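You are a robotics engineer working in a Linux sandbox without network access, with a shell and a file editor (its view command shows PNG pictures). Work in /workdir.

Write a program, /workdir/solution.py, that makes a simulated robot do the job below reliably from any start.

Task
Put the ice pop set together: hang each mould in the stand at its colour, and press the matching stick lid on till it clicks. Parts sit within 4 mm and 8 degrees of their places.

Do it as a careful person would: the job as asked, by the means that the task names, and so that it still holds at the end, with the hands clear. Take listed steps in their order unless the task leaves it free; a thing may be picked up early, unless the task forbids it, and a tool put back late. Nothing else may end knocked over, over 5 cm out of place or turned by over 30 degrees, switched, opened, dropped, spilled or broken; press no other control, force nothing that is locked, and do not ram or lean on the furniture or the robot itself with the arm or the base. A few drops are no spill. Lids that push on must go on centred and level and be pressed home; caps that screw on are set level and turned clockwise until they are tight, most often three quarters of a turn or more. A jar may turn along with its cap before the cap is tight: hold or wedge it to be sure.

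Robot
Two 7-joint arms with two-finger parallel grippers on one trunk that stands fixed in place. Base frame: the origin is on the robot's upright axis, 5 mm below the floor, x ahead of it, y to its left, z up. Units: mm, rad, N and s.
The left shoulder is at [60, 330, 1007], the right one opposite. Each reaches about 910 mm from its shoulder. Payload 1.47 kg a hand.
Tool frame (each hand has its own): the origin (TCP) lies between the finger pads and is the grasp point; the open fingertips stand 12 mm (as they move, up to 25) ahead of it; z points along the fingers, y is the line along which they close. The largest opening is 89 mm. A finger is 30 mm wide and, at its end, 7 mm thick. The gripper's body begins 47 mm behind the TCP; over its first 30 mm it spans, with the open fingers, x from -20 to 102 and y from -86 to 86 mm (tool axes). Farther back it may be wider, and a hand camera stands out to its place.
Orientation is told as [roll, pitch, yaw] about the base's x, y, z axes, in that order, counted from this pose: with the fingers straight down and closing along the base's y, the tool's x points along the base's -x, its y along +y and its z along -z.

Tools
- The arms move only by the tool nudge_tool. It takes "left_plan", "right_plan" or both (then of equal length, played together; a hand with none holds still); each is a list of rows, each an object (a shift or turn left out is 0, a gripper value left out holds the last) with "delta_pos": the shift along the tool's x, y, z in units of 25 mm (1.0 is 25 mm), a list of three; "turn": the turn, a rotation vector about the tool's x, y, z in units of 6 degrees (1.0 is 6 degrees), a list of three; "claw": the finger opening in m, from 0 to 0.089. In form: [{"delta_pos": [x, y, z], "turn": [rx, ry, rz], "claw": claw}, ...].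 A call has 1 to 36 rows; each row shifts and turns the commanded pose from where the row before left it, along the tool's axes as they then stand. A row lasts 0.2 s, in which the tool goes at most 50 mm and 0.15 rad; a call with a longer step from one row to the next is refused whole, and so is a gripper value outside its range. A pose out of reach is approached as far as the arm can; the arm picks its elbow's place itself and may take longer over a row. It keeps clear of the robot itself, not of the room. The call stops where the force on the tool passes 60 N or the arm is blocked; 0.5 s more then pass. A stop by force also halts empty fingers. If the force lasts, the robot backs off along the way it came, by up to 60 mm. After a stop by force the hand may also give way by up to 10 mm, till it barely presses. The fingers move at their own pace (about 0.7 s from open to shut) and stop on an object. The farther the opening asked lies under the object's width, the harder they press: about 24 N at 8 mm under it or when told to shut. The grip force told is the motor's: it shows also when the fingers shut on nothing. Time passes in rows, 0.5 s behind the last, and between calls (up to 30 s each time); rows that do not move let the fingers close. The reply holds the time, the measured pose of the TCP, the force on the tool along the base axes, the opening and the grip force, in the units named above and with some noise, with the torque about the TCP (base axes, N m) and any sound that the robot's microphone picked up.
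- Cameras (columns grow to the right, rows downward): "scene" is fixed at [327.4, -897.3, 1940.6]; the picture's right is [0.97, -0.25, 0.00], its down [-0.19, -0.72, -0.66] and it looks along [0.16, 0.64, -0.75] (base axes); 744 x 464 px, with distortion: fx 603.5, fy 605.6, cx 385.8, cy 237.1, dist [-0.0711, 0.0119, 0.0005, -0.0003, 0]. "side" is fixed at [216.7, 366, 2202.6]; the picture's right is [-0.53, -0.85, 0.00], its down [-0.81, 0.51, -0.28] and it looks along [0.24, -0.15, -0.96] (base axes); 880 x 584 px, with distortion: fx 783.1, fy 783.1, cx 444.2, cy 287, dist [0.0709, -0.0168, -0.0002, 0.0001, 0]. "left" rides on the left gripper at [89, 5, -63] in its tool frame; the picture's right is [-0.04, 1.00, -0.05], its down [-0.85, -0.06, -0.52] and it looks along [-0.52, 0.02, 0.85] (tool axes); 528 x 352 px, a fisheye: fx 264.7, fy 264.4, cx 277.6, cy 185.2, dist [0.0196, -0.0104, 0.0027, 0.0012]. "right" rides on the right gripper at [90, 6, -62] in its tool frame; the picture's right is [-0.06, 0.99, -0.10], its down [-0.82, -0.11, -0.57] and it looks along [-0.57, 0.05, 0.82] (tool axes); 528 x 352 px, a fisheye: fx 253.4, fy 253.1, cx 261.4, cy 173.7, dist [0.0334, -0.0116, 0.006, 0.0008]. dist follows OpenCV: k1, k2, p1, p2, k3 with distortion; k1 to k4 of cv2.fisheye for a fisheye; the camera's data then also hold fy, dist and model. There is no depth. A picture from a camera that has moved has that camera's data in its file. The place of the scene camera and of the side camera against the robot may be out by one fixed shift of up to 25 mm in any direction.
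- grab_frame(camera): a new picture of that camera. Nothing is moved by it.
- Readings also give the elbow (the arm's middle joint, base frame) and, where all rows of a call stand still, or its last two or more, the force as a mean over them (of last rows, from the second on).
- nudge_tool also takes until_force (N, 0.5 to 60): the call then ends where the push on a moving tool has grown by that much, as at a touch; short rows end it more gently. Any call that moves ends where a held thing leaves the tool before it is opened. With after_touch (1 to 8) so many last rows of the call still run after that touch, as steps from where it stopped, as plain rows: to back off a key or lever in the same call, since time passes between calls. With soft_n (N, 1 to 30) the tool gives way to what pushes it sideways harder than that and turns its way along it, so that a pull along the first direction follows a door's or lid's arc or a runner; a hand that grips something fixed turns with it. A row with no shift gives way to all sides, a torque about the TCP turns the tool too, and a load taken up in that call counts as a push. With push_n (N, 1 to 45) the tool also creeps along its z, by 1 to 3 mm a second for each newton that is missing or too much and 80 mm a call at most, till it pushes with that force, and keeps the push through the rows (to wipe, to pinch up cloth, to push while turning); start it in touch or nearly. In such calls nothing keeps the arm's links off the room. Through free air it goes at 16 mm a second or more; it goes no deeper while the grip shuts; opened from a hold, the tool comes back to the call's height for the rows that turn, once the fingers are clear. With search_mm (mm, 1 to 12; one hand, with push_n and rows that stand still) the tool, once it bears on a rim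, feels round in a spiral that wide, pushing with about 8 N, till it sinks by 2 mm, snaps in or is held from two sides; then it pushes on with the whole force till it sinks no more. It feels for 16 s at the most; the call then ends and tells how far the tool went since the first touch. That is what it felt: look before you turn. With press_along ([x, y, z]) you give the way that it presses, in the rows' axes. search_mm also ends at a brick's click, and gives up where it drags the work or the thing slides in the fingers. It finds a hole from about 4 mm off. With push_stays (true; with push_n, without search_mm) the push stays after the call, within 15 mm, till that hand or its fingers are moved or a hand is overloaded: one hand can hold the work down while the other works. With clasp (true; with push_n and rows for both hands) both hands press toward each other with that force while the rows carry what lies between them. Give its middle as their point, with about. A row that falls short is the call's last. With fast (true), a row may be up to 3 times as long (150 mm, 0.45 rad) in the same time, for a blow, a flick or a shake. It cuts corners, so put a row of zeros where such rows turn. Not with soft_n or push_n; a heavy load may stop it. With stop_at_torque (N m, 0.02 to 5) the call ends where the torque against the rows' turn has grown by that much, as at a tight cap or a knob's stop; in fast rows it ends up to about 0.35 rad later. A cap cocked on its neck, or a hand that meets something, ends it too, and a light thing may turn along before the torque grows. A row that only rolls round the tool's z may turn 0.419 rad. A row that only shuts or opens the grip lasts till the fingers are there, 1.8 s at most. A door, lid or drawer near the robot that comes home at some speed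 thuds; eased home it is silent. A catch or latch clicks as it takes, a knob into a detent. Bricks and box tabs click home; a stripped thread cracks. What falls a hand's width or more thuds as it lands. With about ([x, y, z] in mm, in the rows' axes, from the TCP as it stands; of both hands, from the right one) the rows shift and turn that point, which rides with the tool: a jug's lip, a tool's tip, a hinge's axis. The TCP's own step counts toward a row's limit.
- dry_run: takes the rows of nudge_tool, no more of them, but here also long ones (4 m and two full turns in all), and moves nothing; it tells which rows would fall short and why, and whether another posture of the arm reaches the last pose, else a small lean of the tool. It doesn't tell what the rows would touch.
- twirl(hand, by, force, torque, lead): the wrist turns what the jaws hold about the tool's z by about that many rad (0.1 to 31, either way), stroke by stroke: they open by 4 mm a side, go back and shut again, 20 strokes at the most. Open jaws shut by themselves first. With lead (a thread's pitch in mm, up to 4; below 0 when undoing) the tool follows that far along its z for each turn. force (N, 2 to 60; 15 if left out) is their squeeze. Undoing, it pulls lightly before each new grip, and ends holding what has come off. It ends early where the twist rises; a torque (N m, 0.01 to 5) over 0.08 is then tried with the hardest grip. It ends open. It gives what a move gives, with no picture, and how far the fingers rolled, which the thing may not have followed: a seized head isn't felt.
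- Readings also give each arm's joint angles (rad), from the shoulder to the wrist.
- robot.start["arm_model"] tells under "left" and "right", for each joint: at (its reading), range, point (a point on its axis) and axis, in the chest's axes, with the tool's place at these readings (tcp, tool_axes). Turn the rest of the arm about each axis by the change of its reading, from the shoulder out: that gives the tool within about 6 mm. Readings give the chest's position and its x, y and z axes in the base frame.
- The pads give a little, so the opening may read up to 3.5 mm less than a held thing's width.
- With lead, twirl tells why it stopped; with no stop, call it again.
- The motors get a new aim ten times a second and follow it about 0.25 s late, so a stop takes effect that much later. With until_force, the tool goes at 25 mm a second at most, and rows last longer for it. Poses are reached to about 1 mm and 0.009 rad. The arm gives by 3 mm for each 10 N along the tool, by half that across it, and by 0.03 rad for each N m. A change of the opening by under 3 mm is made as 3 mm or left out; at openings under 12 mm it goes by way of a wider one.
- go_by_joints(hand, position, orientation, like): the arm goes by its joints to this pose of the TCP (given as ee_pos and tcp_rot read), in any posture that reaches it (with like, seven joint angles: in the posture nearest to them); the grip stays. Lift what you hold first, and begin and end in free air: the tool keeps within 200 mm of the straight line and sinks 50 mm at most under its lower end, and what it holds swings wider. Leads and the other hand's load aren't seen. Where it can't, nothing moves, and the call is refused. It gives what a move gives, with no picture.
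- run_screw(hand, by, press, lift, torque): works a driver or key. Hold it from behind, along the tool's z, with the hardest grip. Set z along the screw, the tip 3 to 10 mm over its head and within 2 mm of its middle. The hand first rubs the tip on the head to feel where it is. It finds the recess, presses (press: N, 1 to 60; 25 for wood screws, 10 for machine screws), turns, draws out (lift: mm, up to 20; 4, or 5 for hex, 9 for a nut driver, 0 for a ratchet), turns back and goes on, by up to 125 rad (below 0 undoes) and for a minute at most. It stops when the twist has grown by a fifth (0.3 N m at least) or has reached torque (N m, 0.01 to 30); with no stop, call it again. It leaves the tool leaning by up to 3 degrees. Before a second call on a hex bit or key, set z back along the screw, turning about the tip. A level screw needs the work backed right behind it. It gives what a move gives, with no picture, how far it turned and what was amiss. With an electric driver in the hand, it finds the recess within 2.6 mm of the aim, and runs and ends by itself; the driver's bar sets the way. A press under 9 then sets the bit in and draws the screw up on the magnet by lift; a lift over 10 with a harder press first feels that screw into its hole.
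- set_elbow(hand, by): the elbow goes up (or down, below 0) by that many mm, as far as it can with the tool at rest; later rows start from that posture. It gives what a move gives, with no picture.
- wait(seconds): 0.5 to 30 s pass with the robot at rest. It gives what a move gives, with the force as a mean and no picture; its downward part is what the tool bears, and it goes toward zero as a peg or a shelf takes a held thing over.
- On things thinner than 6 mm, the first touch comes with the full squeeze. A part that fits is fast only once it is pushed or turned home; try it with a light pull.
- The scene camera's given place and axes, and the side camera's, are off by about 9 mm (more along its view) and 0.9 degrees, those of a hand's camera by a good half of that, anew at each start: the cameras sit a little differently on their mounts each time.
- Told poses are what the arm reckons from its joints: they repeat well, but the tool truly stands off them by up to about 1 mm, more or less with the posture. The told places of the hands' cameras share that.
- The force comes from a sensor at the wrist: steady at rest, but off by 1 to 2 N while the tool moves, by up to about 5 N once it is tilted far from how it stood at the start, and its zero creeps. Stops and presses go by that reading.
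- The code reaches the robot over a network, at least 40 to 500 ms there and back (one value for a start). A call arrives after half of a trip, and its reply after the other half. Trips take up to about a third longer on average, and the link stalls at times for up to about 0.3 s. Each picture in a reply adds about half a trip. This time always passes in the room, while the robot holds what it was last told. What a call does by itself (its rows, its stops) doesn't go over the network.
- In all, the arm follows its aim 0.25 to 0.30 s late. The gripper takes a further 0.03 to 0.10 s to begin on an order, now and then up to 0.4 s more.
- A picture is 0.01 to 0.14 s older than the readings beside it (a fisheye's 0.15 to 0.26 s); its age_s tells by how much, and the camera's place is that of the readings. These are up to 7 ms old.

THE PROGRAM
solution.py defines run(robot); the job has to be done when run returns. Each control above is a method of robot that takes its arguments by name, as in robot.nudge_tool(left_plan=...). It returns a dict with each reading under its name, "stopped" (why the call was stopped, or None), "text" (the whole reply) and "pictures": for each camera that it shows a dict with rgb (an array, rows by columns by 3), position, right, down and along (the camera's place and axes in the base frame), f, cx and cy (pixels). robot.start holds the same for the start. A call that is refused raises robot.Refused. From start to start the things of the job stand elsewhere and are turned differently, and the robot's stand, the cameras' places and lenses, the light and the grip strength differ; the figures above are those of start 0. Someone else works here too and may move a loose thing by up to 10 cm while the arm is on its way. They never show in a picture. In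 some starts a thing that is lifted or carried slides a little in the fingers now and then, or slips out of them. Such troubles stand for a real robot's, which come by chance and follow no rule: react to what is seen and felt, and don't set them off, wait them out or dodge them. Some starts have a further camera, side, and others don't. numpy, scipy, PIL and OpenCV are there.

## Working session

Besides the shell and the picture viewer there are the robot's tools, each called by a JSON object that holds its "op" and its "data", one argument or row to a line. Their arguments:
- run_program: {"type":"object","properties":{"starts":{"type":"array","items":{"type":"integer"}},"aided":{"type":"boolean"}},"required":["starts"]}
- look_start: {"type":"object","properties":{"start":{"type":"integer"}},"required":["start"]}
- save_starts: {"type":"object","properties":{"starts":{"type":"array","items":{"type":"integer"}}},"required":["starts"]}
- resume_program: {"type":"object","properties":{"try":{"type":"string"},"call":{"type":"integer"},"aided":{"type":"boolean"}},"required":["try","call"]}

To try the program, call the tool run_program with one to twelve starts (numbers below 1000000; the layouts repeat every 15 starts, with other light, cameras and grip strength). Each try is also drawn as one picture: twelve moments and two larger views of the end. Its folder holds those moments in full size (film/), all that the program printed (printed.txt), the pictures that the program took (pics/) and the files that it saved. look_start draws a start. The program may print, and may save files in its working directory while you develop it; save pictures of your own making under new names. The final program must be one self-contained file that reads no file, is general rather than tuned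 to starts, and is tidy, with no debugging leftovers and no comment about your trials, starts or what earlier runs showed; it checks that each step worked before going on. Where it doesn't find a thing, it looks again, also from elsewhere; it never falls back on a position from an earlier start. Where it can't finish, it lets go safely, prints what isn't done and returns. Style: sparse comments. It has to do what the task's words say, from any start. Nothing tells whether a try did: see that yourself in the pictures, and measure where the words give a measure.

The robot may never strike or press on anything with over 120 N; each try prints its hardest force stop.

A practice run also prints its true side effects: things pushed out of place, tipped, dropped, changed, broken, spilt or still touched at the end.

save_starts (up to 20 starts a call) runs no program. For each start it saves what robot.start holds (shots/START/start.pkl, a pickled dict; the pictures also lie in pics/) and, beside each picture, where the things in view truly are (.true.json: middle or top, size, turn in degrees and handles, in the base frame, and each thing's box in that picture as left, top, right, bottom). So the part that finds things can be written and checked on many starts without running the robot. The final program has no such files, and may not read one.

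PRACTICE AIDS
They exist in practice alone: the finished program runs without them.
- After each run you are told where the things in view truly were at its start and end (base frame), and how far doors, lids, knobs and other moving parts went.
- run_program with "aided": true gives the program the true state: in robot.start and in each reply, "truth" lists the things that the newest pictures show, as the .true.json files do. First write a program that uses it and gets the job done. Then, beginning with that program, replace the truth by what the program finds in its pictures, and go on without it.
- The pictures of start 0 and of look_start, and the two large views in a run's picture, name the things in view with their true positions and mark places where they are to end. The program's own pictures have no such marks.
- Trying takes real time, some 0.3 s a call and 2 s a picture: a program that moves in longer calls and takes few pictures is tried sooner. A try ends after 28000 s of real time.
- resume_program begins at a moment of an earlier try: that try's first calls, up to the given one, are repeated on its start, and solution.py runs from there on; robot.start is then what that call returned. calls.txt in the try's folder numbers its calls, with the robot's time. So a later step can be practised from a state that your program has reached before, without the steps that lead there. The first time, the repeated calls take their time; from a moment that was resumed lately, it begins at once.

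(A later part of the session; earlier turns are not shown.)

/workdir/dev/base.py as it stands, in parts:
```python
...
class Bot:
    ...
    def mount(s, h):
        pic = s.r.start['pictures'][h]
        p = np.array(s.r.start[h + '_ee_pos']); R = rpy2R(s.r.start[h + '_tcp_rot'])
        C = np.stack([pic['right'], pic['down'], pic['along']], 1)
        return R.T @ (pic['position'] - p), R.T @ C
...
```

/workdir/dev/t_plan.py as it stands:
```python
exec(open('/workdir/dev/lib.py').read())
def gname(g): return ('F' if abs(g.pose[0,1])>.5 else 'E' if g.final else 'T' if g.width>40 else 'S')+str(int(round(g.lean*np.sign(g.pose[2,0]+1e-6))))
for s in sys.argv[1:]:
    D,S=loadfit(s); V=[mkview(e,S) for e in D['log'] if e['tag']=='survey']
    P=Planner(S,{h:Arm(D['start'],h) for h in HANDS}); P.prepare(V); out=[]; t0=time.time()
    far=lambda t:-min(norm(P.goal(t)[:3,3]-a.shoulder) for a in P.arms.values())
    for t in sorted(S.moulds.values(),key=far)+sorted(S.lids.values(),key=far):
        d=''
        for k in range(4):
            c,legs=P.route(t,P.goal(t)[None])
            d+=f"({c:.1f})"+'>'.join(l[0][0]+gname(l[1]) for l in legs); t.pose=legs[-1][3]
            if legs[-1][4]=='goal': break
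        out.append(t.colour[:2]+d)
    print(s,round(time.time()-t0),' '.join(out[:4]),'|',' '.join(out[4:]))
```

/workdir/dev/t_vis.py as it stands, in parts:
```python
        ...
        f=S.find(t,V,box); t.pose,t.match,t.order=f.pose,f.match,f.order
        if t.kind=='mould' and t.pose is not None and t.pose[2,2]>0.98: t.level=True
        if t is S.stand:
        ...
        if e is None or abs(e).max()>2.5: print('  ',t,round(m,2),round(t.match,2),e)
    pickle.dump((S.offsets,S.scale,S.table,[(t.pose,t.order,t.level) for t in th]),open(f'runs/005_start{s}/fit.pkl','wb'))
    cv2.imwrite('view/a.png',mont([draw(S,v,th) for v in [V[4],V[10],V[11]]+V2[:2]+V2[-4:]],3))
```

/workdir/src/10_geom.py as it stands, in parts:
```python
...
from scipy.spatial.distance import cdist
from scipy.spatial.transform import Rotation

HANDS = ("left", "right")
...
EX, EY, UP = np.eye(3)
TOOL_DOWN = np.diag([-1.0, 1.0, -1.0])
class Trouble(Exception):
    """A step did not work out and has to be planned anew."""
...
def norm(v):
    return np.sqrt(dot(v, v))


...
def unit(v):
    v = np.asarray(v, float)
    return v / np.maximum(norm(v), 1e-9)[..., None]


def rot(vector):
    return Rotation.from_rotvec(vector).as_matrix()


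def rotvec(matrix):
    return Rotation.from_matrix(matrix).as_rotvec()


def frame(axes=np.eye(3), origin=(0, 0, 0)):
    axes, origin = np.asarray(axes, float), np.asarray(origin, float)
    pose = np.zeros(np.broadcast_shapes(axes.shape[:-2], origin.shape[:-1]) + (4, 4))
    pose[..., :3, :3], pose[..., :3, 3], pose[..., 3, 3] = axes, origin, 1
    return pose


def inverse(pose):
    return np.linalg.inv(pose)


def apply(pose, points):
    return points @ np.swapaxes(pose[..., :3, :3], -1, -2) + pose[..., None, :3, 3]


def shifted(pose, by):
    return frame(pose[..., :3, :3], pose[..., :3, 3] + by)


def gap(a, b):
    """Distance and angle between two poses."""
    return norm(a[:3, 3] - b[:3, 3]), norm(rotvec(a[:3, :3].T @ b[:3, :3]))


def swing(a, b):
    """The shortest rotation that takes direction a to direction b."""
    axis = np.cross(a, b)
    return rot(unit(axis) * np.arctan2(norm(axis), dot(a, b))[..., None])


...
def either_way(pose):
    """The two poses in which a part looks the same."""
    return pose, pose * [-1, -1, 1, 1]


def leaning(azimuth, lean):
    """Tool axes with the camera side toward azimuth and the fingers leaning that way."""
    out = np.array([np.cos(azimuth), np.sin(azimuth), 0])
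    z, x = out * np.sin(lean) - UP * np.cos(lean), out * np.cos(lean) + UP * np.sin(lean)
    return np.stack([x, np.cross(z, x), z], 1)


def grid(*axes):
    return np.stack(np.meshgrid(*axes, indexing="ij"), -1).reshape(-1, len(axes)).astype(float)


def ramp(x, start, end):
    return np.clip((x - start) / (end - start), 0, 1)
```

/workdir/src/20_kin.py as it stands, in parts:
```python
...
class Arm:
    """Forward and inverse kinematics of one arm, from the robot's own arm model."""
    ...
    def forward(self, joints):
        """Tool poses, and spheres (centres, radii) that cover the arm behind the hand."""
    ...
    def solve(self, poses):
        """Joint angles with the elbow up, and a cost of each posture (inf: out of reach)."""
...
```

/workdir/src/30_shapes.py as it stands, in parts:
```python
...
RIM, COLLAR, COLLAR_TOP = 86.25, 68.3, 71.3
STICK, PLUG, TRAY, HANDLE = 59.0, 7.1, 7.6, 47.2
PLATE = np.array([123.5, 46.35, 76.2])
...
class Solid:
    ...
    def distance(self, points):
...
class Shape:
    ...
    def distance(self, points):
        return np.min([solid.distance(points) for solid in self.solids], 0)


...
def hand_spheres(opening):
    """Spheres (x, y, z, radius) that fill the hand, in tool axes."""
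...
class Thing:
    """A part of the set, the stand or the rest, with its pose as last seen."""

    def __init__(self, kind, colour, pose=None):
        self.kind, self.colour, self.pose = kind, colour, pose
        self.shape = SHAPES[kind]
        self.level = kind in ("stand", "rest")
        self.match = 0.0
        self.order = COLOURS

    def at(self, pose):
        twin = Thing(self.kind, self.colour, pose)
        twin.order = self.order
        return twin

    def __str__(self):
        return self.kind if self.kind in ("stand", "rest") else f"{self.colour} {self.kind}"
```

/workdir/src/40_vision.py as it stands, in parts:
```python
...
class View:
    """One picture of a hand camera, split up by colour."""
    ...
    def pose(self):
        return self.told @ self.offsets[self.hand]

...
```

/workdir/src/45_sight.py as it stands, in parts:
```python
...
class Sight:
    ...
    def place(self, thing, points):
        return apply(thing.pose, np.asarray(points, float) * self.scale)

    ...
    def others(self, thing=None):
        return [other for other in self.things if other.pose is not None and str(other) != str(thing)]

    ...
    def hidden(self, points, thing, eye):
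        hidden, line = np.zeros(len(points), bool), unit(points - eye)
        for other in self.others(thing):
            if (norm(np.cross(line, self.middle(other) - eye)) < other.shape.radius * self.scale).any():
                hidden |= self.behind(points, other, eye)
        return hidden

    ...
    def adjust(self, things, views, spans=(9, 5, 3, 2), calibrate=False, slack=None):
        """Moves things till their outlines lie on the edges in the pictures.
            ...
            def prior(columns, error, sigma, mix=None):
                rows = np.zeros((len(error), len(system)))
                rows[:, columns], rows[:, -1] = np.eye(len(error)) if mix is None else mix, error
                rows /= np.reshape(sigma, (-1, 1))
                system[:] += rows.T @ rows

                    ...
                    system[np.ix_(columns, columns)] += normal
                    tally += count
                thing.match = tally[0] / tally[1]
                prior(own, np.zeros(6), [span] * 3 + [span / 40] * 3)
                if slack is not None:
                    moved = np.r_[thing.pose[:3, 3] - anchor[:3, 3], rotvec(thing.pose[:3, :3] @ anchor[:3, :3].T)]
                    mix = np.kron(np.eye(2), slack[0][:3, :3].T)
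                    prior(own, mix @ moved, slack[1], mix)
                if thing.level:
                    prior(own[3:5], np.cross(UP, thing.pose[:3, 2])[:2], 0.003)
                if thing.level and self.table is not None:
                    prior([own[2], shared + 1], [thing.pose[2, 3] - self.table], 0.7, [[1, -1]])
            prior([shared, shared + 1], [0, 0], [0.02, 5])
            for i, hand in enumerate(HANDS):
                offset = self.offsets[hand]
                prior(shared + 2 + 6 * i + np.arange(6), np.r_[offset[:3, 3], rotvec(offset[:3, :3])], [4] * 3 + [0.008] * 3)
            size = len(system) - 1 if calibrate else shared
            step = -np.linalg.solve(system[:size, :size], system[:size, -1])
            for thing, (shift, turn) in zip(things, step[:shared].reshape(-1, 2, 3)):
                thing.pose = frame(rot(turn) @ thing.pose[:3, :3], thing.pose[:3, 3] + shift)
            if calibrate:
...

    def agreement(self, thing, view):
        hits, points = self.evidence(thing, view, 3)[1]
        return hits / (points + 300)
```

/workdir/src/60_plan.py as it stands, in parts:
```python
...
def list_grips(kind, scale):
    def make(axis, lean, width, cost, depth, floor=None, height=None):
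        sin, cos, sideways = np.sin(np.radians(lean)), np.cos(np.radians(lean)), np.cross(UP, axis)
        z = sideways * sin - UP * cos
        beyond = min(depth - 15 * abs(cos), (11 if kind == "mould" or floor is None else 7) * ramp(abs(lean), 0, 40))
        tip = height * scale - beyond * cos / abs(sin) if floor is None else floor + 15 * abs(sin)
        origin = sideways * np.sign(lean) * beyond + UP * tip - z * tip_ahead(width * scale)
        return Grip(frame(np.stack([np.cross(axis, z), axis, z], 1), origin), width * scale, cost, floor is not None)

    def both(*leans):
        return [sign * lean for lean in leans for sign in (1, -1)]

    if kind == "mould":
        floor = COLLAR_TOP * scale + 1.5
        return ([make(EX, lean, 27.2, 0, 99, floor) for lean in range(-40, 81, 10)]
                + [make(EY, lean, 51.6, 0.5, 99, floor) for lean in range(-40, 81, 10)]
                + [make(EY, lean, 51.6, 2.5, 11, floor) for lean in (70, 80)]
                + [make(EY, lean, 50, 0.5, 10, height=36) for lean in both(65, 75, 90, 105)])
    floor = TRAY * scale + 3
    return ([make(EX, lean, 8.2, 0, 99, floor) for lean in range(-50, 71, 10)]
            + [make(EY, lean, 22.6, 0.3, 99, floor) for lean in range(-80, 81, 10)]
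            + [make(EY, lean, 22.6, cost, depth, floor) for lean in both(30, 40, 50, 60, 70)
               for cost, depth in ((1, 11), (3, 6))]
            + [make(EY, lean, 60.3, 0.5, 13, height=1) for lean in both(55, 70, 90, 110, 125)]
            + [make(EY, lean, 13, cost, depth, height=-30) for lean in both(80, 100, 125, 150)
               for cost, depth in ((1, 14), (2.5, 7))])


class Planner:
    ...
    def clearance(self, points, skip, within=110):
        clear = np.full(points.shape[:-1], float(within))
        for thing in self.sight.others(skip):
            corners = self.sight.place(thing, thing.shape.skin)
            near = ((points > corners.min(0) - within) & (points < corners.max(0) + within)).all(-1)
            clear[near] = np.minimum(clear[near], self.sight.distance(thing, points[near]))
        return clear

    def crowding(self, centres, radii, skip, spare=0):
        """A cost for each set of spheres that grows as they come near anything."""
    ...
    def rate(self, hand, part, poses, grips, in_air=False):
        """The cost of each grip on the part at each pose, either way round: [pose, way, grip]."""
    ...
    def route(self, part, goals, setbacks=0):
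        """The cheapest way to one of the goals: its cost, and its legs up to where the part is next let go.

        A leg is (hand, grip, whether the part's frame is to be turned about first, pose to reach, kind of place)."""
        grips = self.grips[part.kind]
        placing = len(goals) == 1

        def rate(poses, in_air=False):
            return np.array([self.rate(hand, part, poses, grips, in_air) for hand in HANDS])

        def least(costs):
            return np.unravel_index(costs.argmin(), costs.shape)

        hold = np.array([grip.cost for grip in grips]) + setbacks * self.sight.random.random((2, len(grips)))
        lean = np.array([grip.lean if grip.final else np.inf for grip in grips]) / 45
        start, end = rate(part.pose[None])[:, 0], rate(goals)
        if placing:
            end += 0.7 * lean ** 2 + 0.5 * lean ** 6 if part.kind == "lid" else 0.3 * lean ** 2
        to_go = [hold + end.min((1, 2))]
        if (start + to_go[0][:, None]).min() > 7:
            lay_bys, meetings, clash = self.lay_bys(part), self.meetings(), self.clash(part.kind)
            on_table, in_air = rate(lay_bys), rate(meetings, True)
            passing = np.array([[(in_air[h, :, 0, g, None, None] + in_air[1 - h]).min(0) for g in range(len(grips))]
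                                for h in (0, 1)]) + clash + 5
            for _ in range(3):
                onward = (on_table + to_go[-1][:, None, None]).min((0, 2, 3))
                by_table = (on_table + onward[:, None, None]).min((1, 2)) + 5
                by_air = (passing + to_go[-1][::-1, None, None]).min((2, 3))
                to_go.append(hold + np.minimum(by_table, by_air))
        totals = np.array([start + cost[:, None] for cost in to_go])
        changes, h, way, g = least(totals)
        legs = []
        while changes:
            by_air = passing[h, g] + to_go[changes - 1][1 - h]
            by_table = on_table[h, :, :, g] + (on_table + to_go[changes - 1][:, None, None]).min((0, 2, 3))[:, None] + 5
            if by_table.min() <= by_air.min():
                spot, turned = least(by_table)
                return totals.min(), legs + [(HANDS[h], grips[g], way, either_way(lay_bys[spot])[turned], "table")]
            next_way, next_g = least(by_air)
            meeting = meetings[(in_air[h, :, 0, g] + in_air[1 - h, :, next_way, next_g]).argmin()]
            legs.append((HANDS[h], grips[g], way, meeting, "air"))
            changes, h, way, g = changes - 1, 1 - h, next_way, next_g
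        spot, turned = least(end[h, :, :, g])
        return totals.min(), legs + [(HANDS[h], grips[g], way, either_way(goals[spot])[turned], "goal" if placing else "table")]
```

```bash
cd /workdir && python3 - <<'E'
p='src/60_plan.py'; s=open(p).read()
s=s.replace("for lean in range(-50, 71, 10)]","for lean in range(-90, 91, 10)]")
s=s.replace('''        start, end = rate(part.pose[None])[:, 0], rate(goals)
''','''        twists = np.radians([0, 14, -14, 28, -28])
        turns = frame(rot(twists[:, None] * UP))
        start, end = rate(part.pose @ turns) + 22 * abs(twists)[:, None, None], rate(goals)
''')
s=s.replace("(start + to_go[0][:, None]).min() > 7","(start + to_go[0][:, None, None]).min() > 6")
s=s.replace('''        totals = np.array([start + cost[:, None] for cost in to_go])
        changes, h, way, g = least(totals)
        legs = []
''','''        totals = np.array([start + cost[:, None, None] for cost in to_go])
        changes, h, twist, way, g = least(totals)
        legs, turn = [], either_way(turns[twist])[way]
''')
s=s.replace("grips[g], way, ","grips[g], turn, ").replace("changes, h, way, g = changes - 1, 1 - h, next_way, next_g","changes, h, turn, g = changes - 1, 1 - h, either_way(frame())[next_way], next_g")
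s=s.replace("whether the part's frame is to be turned about first","turn of the part's frame that the grip counts from")
s=s.rstrip('\n')+'''

    def way_out(self, hand, part, tool):
        """Tool poses that lift a part clear of what it stands in or lies against."""
        sight = self.sight
        skin = sight.place(part, part.shape.skin)
        tops = [sight.place(other, other.shape.skin)[:, 2].max() for other in sight.others(part)
                if sight.distance(other, skin).min() < 25]
        rise = max(tops + [sight.table + 25]) + 15 - skin[:, 2].min()
        slides = [0 * UP]
        if part.pose[2, 2] < 0.9:
            slides += [rot(a * UP) @ [d, 0, 7] for d in (15, 40) for a in np.radians(np.arange(0, 360, 30))]
        spheres = hand_spheres(30)
        best = None
        for slide in slides:
            shifts = np.r_[np.linspace(0 * UP, slide, 4)[1:], np.linspace(slide, [*slide[:2], max(rise, 30)], 12)[1:]]
            poses = shifted(tool, shifts)
            cost = (ramp(self.clearance(skin + shifts[:, None], part).min(1), 5, -4).sum() + norm(slide) / 60
                    + 0.3 * self.crowding(apply(poses, spheres[:, :3]), spheres[:, 3], part).sum()
                    + 5 * np.isinf(self.arms[hand].solve(poses)[1]).sum())
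            if best is None or cost < best[0]:
                best = cost, poses[[2, -1]]
        return best[1]

    def viewpoint(self, hand, mount, spheres, thing, centre, distance, taken, aside=0.0):
        """A tool pose from which the camera sees a place well, and from another side than before."""
        arm = self.arms[hand]
        outward = np.arctan2(*(centre - arm.shoulder)[1::-1])
        aim = rot(aside * EX) @ unit([-0.36, 0, 1])
        options = grid(np.radians([8, 25, 42, 55]), outward + np.radians(np.arange(0, 360, 30)),
                       outward + np.array([-1.2, -0.6, 0, 0.6, 1.2]), distance * np.array([1, 1.3, 1.7]))
        slant, bearing, side, away = options.T
        toward = np.c_[np.sin(slant) * np.cos(bearing), np.sin(slant) * np.sin(bearing), -np.cos(slant)]
        axes = rot(side[:, None] * UP) @ leaning(0, 0)
        axes, eyes = swing(axes @ aim, toward) @ axes, centre - toward * away[:, None]
        poses = frame(axes, eyes - axes @ mount[:3, 3])
        costs = arm.solve(poses)[1] + 3 * away / distance + 0.3 * slant ** 2
        for eye in taken:
            costs += 4 * ramp(toward @ unit(centre - eye), np.cos(0.9), 1) + norm(eyes - eye) / 500 / len(taken)
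        costs += self.crowding(apply(poses, spheres[:, :3]), spheres[:, 3], None, 25)
        best = np.argsort(costs)[:60]
        points = self.sight.place(thing, thing.shape.marks) - self.sight.middle(thing) + centre
        for i in best:
            costs[i] += 5 * self.sight.hidden(points, thing, eyes[i]).mean()
            costs[i] += 3 * ramp(self.clutter.distance(np.linspace(centre, eyes[i], 20)).min(), 25, 0)
        return poses[best[costs[best].argmin()]]

    def path(self, hand, joints, target, spheres, load, other):
        """Tool poses, one for each row, that lead to a target clear of things and of the other arm's spheres."""
        arm = self.arms[hand]
        ends = np.array([arm.forward(joints[None])[0][0], target])
        last, cost = arm.solve(target[None])
        if np.isinf(cost[0]):
            raise Trouble("a pose is out of reach")
        low, high = np.sort(ends[:, 2, 3])
        best = None
        for level, tuck in itertools.product((low, low + 50, low + 100, high + 20, high + 70, high + 140, 1160), (0, 1)):
            rise = np.maximum(min(level, 1200) - ends[:, 2, 3], 0)[:, None]
            vias = shifted(ends, rise * (UP + 0.15 * unit(arm.shoulder - ends[:, :3, 3])))
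            corners, cost = arm.solve(vias)
            corners = np.where((rise > 5) & np.isfinite(cost)[:, None], corners, [joints, last[0]])
            corners = [joints, corners[0], corners.mean(0), corners[1], last[0]]
            if tuck:
                middle = arm.forward(corners[2][None])[0]
                tucked, cost = arm.solve(shifted(middle, 110 * unit(arm.shoulder - middle[0, :3, 3])))
                if np.isinf(cost[0]):
                    continue
                corners[2] = tucked[0]
            steps = [np.linspace(a, b, 2 + int(norm(b - a) / 0.04))[1:]
                     for a, b in zip(corners, corners[1:]) if norm(b - a) > 1e-6 or b is corners[-1]]
            poses, centres, radii = arm.forward(np.concatenate([[joints], *steps]))
            centres = np.concatenate([apply(poses, spheres[:, :3]), centres], 1)
            radii = np.r_[spheres[:, 3], radii]
            apart = (cdist(centres.reshape(-1, 3), other[:, :3]) - other[:, 3]).min(1).reshape(len(poses), -1) - radii
            risk = self.crowding(centres, radii, load, 10) + 10 * ramp(apart.min(1), 40, -20) ** 2
            if load:
                risk += ramp(poses[:, 2, 3] - self.sight.table, 150, 450) / 8
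            lengths = norm(np.diff(centres[:, :len(spheres)], axis=0)).max(1)
            cost = lengths @ (risk[1:] + 0.05)
            if best is None or cost < best[0]:
                best = cost, poses
            if cost < 0.06 * lengths.sum():
                break
        return [*best[1][1:-1], target]


'''
open(p,'w').write(s)

p='src/30_shapes.py'; s=open(p).read()
s=s.replace('''        self.level = kind in ("stand", "rest")
''','''        self.base = 0 if kind in ("stand", "rest") else None
''').replace('''with its pose as last seen."""''','''with its pose as last seen.

    base: its height above the table where it is known to stand level."""''')
s=s.replace("STICK, PLUG, TRAY, HANDLE = 59.0, 7.1, 7.6, 47.2","STICK, PLUG, TRAY, HANDLE, IN_REST = 59.0, 7.1, 7.6, 47.2, 73.0")
open(p,'w').write(s.rstrip('\n')+'\n\n\n')
p='src/45_sight.py'; s=open(p).read()
s=s.replace('''                if thing.level:
''','''                if thing.base is not None:
''').replace('''                if thing.level and self.table is not None:
                    prior([own[2], shared + 1], [thing.pose[2, 3] - self.table], 0.7, [[1, -1]])
''','''                    if self.table is not None:
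                        above = thing.pose[2, 3] - self.table - thing.base * self.scale
                        prior([own[2], shared + 1], [above], 0.7, [[1, -1]])
''')
s=s.replace('''    def agreement(''','''    def accept(self, thing, fit, views):
        """Takes over a fit, and levels a part that stands on the table or in the rest."""
        thing.pose, thing.order, thing.base, thing.match = fit.pose, fit.order, fit.base, fit.match
        if thing.base is None and thing.pose[2, 2] > 0.985:
            base = IN_REST if thing.kind == "lid" else 0
            if abs(thing.pose[2, 3] - self.table - base * self.scale) < 5.5:
                thing.base = base
                self.adjust([thing], views, (3, 2))

    def agreement(''')
open(p,'w').write(s.rstrip('\n')+'\n\n\n')
for p in ('dev/t_vis.py','dev/lib.py'):
    s=open(p).read().replace("t.level=True","t.base=0").replace("t.order,t.level)","t.order,t.base)"); open(p,'w').write(s)
E
cat > src/70_rig.py <<'E'
# ---------------------------------------------------------------- the robot

ROW_SHIFT, ROW_TURN = 42, 0.13


class Rig:
    """The robot's controls and latest readings, and what its hands hold."""

    def __init__(self, robot, sight):
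        self.robot, self.sight, self.state = robot, sight, dict(robot.start)
        self.arms = {hand: Arm(robot.start, hand) for hand in HANDS}
        self.loads = {}
        self.clicks = 0
        self.mounts = {hand: inverse(self.tool(hand)) @ self.view(hand, robot.start).told for hand in HANDS}

    def tool(self, hand):
        turn = Rotation.from_euler("xyz", self.state[f"{hand}_tcp_rot"]).as_matrix()
        return frame(turn @ TOOL_DOWN, self.state[f"{hand}_ee_pos"])

    def joints(self, hand):
        return np.array(self.state[f"{hand}_joint angles"])

    def opening(self, hand):
        return float(np.clip(self.state[f"{hand}_gripper_width"], 0, 89))

    def force(self, hand):
        return np.array(self.state[f"{hand}_wrist_force"])

    def spheres(self, hand, opening=None):
        """The hand and its load as spheres in tool axes."""
        spheres = hand_spheres(self.opening(hand) if opening is None else opening)
        if hand in self.loads:
            load = self.loads[hand]
            marks = apply(load.pose, load.part.shape.marks * self.sight.scale)
            spheres = np.r_[spheres, np.c_[marks, np.full(len(marks), 3)]]
        return spheres

    def body(self, hand):
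        """A whole arm as spheres in the base frame."""
        _, centres, radii = self.arms[hand].forward(self.joints(hand)[None])
        spheres = hand_spheres(self.opening(hand))
        spheres = spheres[spheres[:, 3] > 5]
        return np.r_[np.c_[centres[0], radii], np.c_[apply(self.tool(hand), spheres[:, :3]), spheres[:, 3]]]

    def view(self, hand, reply=None):
        picture = (reply or self.robot.grab_frame(camera=hand))["pictures"][hand]
        return View(picture, hand, self.tool(hand), self.opening(hand), self.sight.offsets)

    def call(self, control, **arguments):
        try:
            reply = control(**arguments)
        except self.robot.Refused as refusal:
            raise Trouble(f"the robot refused a move: {refusal}") from None
        self.state.update(reply)
        self.clicks += any(sound in str(reply.get("heard")) for sound in ("snap", "click"))
        for hand, load in list(self.loads.items()):
            load.part.pose = self.tool(hand) @ load.pose
            if self.opening(hand) < 2 or (reply["stopped"] and self.opening(hand) < load.width - 5):
                del self.loads[hand]
                raise Trouble(f"the {load.part} slipped out of the {hand} hand")
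        return reply["stopped"]

    def play(self, hand, steps, opening=None, **options):
        """Runs steps given in the tool's own frame; tells why the robot stopped early, if it did."""
        rows = [{"delta_pos": (step[:3, 3] / 25).tolist(), "turn": (np.degrees(rotvec(step[:3, :3])) / 6).tolist()}
                for step in steps] + [{}]
        if opening is not None:
            rows[0]["claw"] = min(opening, 89) / 1000
        for first in range(0, len(rows), 36):
            stopped = self.call(self.robot.nudge_tool, **{f"{hand}_plan": rows[first:first + 36]}, **options)
            if stopped:
                return stopped
        return None

    def follow(self, hand, poses, pace=1.0, **options):
        """Moves the tool through poses, in rows of even length."""
        poses = np.array([self.tool(hand), *poses])
        lengths = [max(np.divide(gap(a, b), (ROW_SHIFT, ROW_TURN))) + 1e-6 for a, b in zip(poses, poses[1:])]
        marks = np.r_[0, np.cumsum(lengths)]
        stops = np.linspace(0, marks[-1], 2 + int(marks[-1] / pace))
        rows = frame(Slerp(marks, Rotation.from_matrix(poses[:, :3, :3]))(stops).as_matrix(),
                     np.transpose([np.interp(stops, marks, poses[:, i, 3]) for i in range(3)]))
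        return self.play(hand, inverse(rows[:-1]) @ rows[1:], **options)

    def jaws(self, hand, opening):
        self.call(self.robot.nudge_tool, **{f"{hand}_plan": [{"claw": min(opening, 89) / 1000}, {}]})

    def swing_to(self, hand, pose):
        """Goes to a pose by the joints, into the posture that the planner counts on."""
        angles = Rotation.from_matrix(pose[:3, :3] @ TOOL_DOWN).as_euler("xyz")
        self.call(self.robot.go_by_joints, hand=hand, position=pose[:3, 3].tolist(), orientation=angles.tolist(),
                  like=self.arms[hand].solve(pose[None])[0][0].tolist())


class Load:
    """A part in a hand: its pose in the tool's frame and the opening at which it is held."""

    def __init__(self, part, pose, width):
        self.part, self.pose, self.width = part, pose, width


E
sed -i 's/from scipy.spatial.transform import Rotation/from scipy.spatial.transform import Rotation, Slerp/' src/10_geom.py
grep -n -i -E "force|snap|heard" runs/004_start0/printed.txt | head -40 | cut -c1-220
```

```text
6:gripped [557.0, 459.0, 842.1] [-0.004, 0.002, 1.81] F [-0.3, -0.1, 2.1] T [-0.02, -0.02, 0.01] w 26.9 23.8 {'left_mean force': [-0.18, -0.17, 1.41], 'right_mean force': [0.02, -0.07, -0.01]}
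10:stopped stopped in row 14 (left hand): the force on the tool changed by as much as was asked; the commanded pose now lies on the row's line, as far along as the tool got
12:seated [650.6, 97.0, 850.7] [0.0, -0.002, 1.747] F [-0.2, -0.1, 0.5] T [0.0, 0.0, 0.0] w 26.9 23.8 {'stopped in row 14 (left hand)': "the force on the tool changed by as much as was asked; the commanded pose now lies 
18:gripped [679.3, 302.4, 844.3] [0.003, 0.785, 2.482] F [-0.1, -0.4, 0.0] T [0.06, -0.01, 0.04] w 51.2 23.8 {'left_mean force': [-0.19, -0.38, -0.1], 'right_mean force': [0.02, 0.0, -0.18]}
29:gripped [556.8, 275.6, 844.9] [0.0, 0.866, -3.095] F [0.1, 0.1, -0.2] T [0.0, -0.02, -0.01] w 26.9 24.5 {'left_mean force': [0.14, 0.1, -0.19], 'right_mean force': [-0.08, -0.07, 0.01]}
33:stopped stopped in row 14 (left hand): the force on the tool changed by as much as was asked; the commanded pose now lies on the row's line, as far along as the tool got
35:seated [760.8, 129.5, 855.8] [-0.01, 0.871, 1.744] F [0.1, -0.1, 0.6] T [0.01, -0.05, 0.04] w 26.9 24.3 {'stopped in row 14 (left hand)': "the force on the tool changed by as much as was asked; the commanded pose now 
41:gripped [608.8, -89.6, 856.7] [-0.002, 0.525, 3.142] F [0.2, -0.3, -0.5] T [0.03, -0.03, 0.03] w 8.4 24.1 {'left_mean force': [0.06, -0.19, -0.26], 'right_mean force': [0.01, -0.12, -0.56]}
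48:press 12.0 [653.0, 91.8, 891.1] [0.005, 0.527, -1.388] F [0.1, -0.7, -0.4] T [0.1, 0.03, -0.02] w 8.4 24.0 {'left_mean force': [0.0, -0.12, -0.4], 'right_mean force': [0.06, -0.63, -0.34]}
49:press 11.0 [653.2, 91.7, 890.1] [0.005, 0.527, -1.388] F [0.0, -0.6, -0.3] T [0.09, 0.01, -0.03] w 8.4 24.0 {'left_mean force': [0.0, -0.06, -0.42], 'right_mean force': [0.05, -0.69, -0.37]}
50:press 8.9 [653.3, 91.7, 888.0] [0.005, 0.527, -1.388] F [-0.1, -0.7, -0.2] T [0.11, 0.0, -0.03] w 8.4 24.3 {'left_mean force': [0.04, -0.11, -0.41], 'right_mean force': [-0.04, -0.62, -0.39]}
51:press 8.0 [653.1, 92.0, 887.1] [0.005, 0.527, -1.388] F [0.0, -0.5, -0.5] T [0.1, 0.02, -0.01] w 8.4 23.1 {'left_mean force': [0.05, -0.06, -0.41], 'right_mean force': [-0.05, -0.69, -0.37]}
52:press 6.1 [652.8, 91.4, 885.2] [0.005, 0.527, -1.388] F [0.0, -0.8, -0.5] T [0.13, 0.01, -0.02] w 8.4 24.1 {'left_mean force': [0.02, -0.08, -0.41], 'right_mean force': [-0.01, -0.77, -0.41]}
53:press 5.2 [652.6, 91.5, 884.3] [0.005, 0.527, -1.388] F [0.1, -0.7, 0.0] T [0.12, 0.02, -0.02] w 8.4 24.4 {'left_mean force': [0.02, -0.09, -0.42], 'right_mean force': [0.03, -0.61, 0.01]}
54:press 5.1 [652.8, 91.6, 884.2] [0.007, 0.529, -1.387] F [-0.1, -0.9, 2.6] T [0.13, 0.05, -0.02] w 8.4 23.8 {'left_mean force': [0.04, -0.08, -0.43], 'right_mean force': [-0.21, -0.84, 2.5]}
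55:press 5.1 [653.0, 91.6, 884.2] [0.007, 0.529, -1.387] F [-0.8, -1.5, 4.1] T [0.12, 0.07, -0.01] w 8.4 23.8 {'left_mean force': [0.04, -0.08, -0.42], 'right_mean force': [-0.87, -1.36, 3.98]}
56:press 5.1 [652.9, 91.6, 884.2] [0.009, 0.529, -1.386] F [-0.5, -1.8, 5.9] T [0.09, 0.08, -0.01] w 8.4 24.2 {'left_mean force': [0.02, -0.1, -0.4], 'right_mean force': [-0.61, -1.82, 5.78]}
57:press 5.0 [653.1, 91.9, 884.1] [0.007, 0.529, -1.387] F [-1.7, -3.5, 7.7] T [0.06, 0.11, -0.01] w 8.4 23.9 {'left_mean force': [0.01, -0.08, -0.4], 'right_mean force': [-1.77, -3.55, 7.59]}
58:press 5.1 [653.6, 92.2, 884.2] [0.009, 0.529, -1.387] F [-2.8, -4.6, 10.2] T [0.05, 0.16, 0.0] w 8.1 24.1 {'left_mean force': [0.04, -0.09, -0.41], 'right_mean force': [-2.74, -4.46, 9.9]}
59:press 5.1 [653.8, 92.3, 884.2] [0.009, 0.529, -1.387] F [-3.3, -5.0, 11.4] T [0.04, 0.17, 0.01] w 8.1 23.9 {'left_mean force': [0.05, -0.04, -0.29], 'right_mean force': [-3.39, -4.99, 11.39]}
60:press 5.1 [653.7, 92.5, 884.2] [0.01, 0.529, -1.387] F [-2.4, -5.1, 12.1] T [0.04, 0.2, 0.02] w 8.1 24.1 {'left_mean force': [0.02, -0.08, -0.3], 'right_mean force': [-2.73, -5.05, 12.19]}
61:press 5.0 [653.8, 92.7, 884.1] [0.012, 0.531, -1.386] F [-3.2, -5.6, 14.3] T [0.01, 0.22, 0.03] w 8.1 23.4 {'left_mean force': [0.04, -0.06, -0.28], 'right_mean force': [-3.4, -5.7, 14.47]}
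62:press 4.8 [653.9, 92.8, 883.9] [0.012, 0.531, -1.386] F [-3.6, -5.8, 15.7] T [-0.02, 0.22, 0.03] w 8.1 23.8 {'left_mean force': [0.01, -0.08, -0.31], 'right_mean force': [-3.82, -6.07, 15.72]}
63:press 4.6 [654.3, 93.4, 883.7] [0.012, 0.531, -1.386] F [-4.8, -7.4, 18.3] T [-0.02, 0.26, 0.03] w 8.4 23.7 {'left_mean force': [0.02, -0.06, -0.35], 'right_mean force': [-4.91, -7.56, 18.23]}
64:press 4.6 [654.3, 93.6, 883.7] [0.016, 0.532, -1.386] F [-4.2, -6.9, 19.2] T [-0.04, 0.21, 0.01] w 8.4 23.9 {'left_mean force': [0.06, -0.08, -0.35], 'right_mean force': [-4.19, -7.16, 19.11]}
65:press 4.5 [654.4, 93.8, 883.6] [0.017, 0.532, -1.384] F [-5.0, -7.7, 21.3] T [-0.01, 0.23, 0.02] w 8.4 23.7 {'left_mean force': [0.08, -0.13, -0.32], 'right_mean force': [-5.07, -7.86, 21.22]}
66:press 4.6 [654.8, 94.1, 883.7] [0.018, 0.534, -1.384] F [-5.5, -8.0, 22.6] T [-0.02, 0.24, 0.02] w 8.4 23.5 {'left_mean force': [0.04, -0.11, -0.36], 'right_mean force': [-5.49, -8.22, 22.47]}
67:press 3.5 [655.0, 94.3, 882.6] [0.014, 0.532, -1.386] F [-6.4, -9.5, 24.1] T [-0.1, 0.31, 0.02] w 8.4 24.1 {'left_mean force': [0.07, -0.1, -0.36], 'right_mean force': [-6.16, -9.36, 24.0], 'heard': 'snap'}
75:gripped [616.1, -158.1, 857.6] [-0.003, 0.789, -1.571] F [-0.1, -1.2, -0.5] T [0.19, 0.01, -0.01] w 22.1 24.0 {'left_mean force': [0.1, -0.3, -0.34], 'right_mean force': [0.01, -1.14, -0.22]}
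82:press 14.2 [695.3, 107.2, 892.5] [-0.001, 0.792, -2.96] F [0.2, -0.7, 3.9] T [0.01, -0.1, 0.04] w 22.4 24.1 {'left_mean force': [0.25, 0.11, -0.41], 'right_mean force': [0.14, -0.78, 3.58]}
83:press 14.2 [695.9, 107.6, 892.5] [-0.001, 0.792, -2.96] F [-0.5, -0.8, 4.4] T [0.02, -0.12, 0.04] w 22.4 23.9 {'left_mean force': [0.25, 0.12, -0.39], 'right_mean force': [-0.61, -0.99, 4.59]}
84:press 14.1 [696.2, 107.5, 892.4] [-0.003, 0.794, -2.962] F [-1.4, -1.1, 6.7] T [0.01, -0.07, 0.05] w 22.4 24.2 {'left_mean force': [0.24, 0.12, -0.41], 'right_mean force': [-1.49, -1.18, 6.67]}
85:press 14.0 [696.6, 108.0, 892.3] [-0.003, 0.794, -2.962] F [-1.9, -1.9, 7.9] T [-0.01, -0.06, 0.05] w 22.4 23.2 {'left_mean force': [0.24, 0.1, -0.42], 'right_mean force': [-1.93, -1.9, 7.84]}
86:press 14.0 [696.8, 108.1, 892.3] [-0.005, 0.796, -2.962] F [-2.8, -2.1, 9.6] T [-0.01, -0.07, 0.05] w 22.4 23.7 {'left_mean force': [0.27, 0.1, -0.43], 'right_mean force': [-2.73, -2.09, 9.76]}
87:press 13.9 [697.1, 108.2, 892.2] [-0.005, 0.796, -2.962] F [-2.9, -1.9, 11.1] T [-0.06, -0.01, 0.02] w 22.4 23.5 {'left_mean force': [0.24, 0.14, -0.44], 'right_mean force': [-3.04, -2.19, 10.89]}
88:press 14.0 [697.6, 108.4, 892.3] [-0.005, 0.798, -2.962] F [-4.0, -2.6, 13.2] T [-0.09, 0.01, 0.02] w 22.4 24.0 {'left_mean force': [0.26, 0.11, -0.44], 'right_mean force': [-4.03, -2.91, 13.07]}
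89:press 13.9 [698.1, 108.6, 892.2] [-0.005, 0.798, -2.962] F [-5.9, -3.3, 14.6] T [-0.1, 0.03, 0.02] w 22.4 24.1 {'left_mean force': [0.23, 0.13, -0.45], 'right_mean force': [-6.04, -3.65, 14.61]}
90:press 13.8 [698.6, 108.9, 892.1] [-0.005, 0.799, -2.962] F [-7.0, -4.3, 16.7] T [-0.1, 0.03, 0.04] w 22.4 23.7 {'left_mean force': [0.28, 0.12, -0.46], 'right_mean force': [-7.27, -4.4, 16.58]}
91:press 13.8 [699.0, 109.2, 892.1] [-0.007, 0.801, -2.963] F [-7.6, -4.5, 17.7] T [-0.11, 0.01, 0.03] w 22.4 23.9 {'left_mean force': [0.3, 0.13, -0.43], 'right_mean force': [-7.79, -4.71, 17.8]}
92:press 13.7 [699.4, 109.4, 892.0] [-0.007, 0.801, -2.963] F [-7.8, -4.9, 18.5] T [-0.11, -0.01, 0.04] w 22.4 24.0 {'left_mean force': [0.28, 0.09, -0.44], 'right_mean force': [-8.06, -4.84, 18.73]}
```

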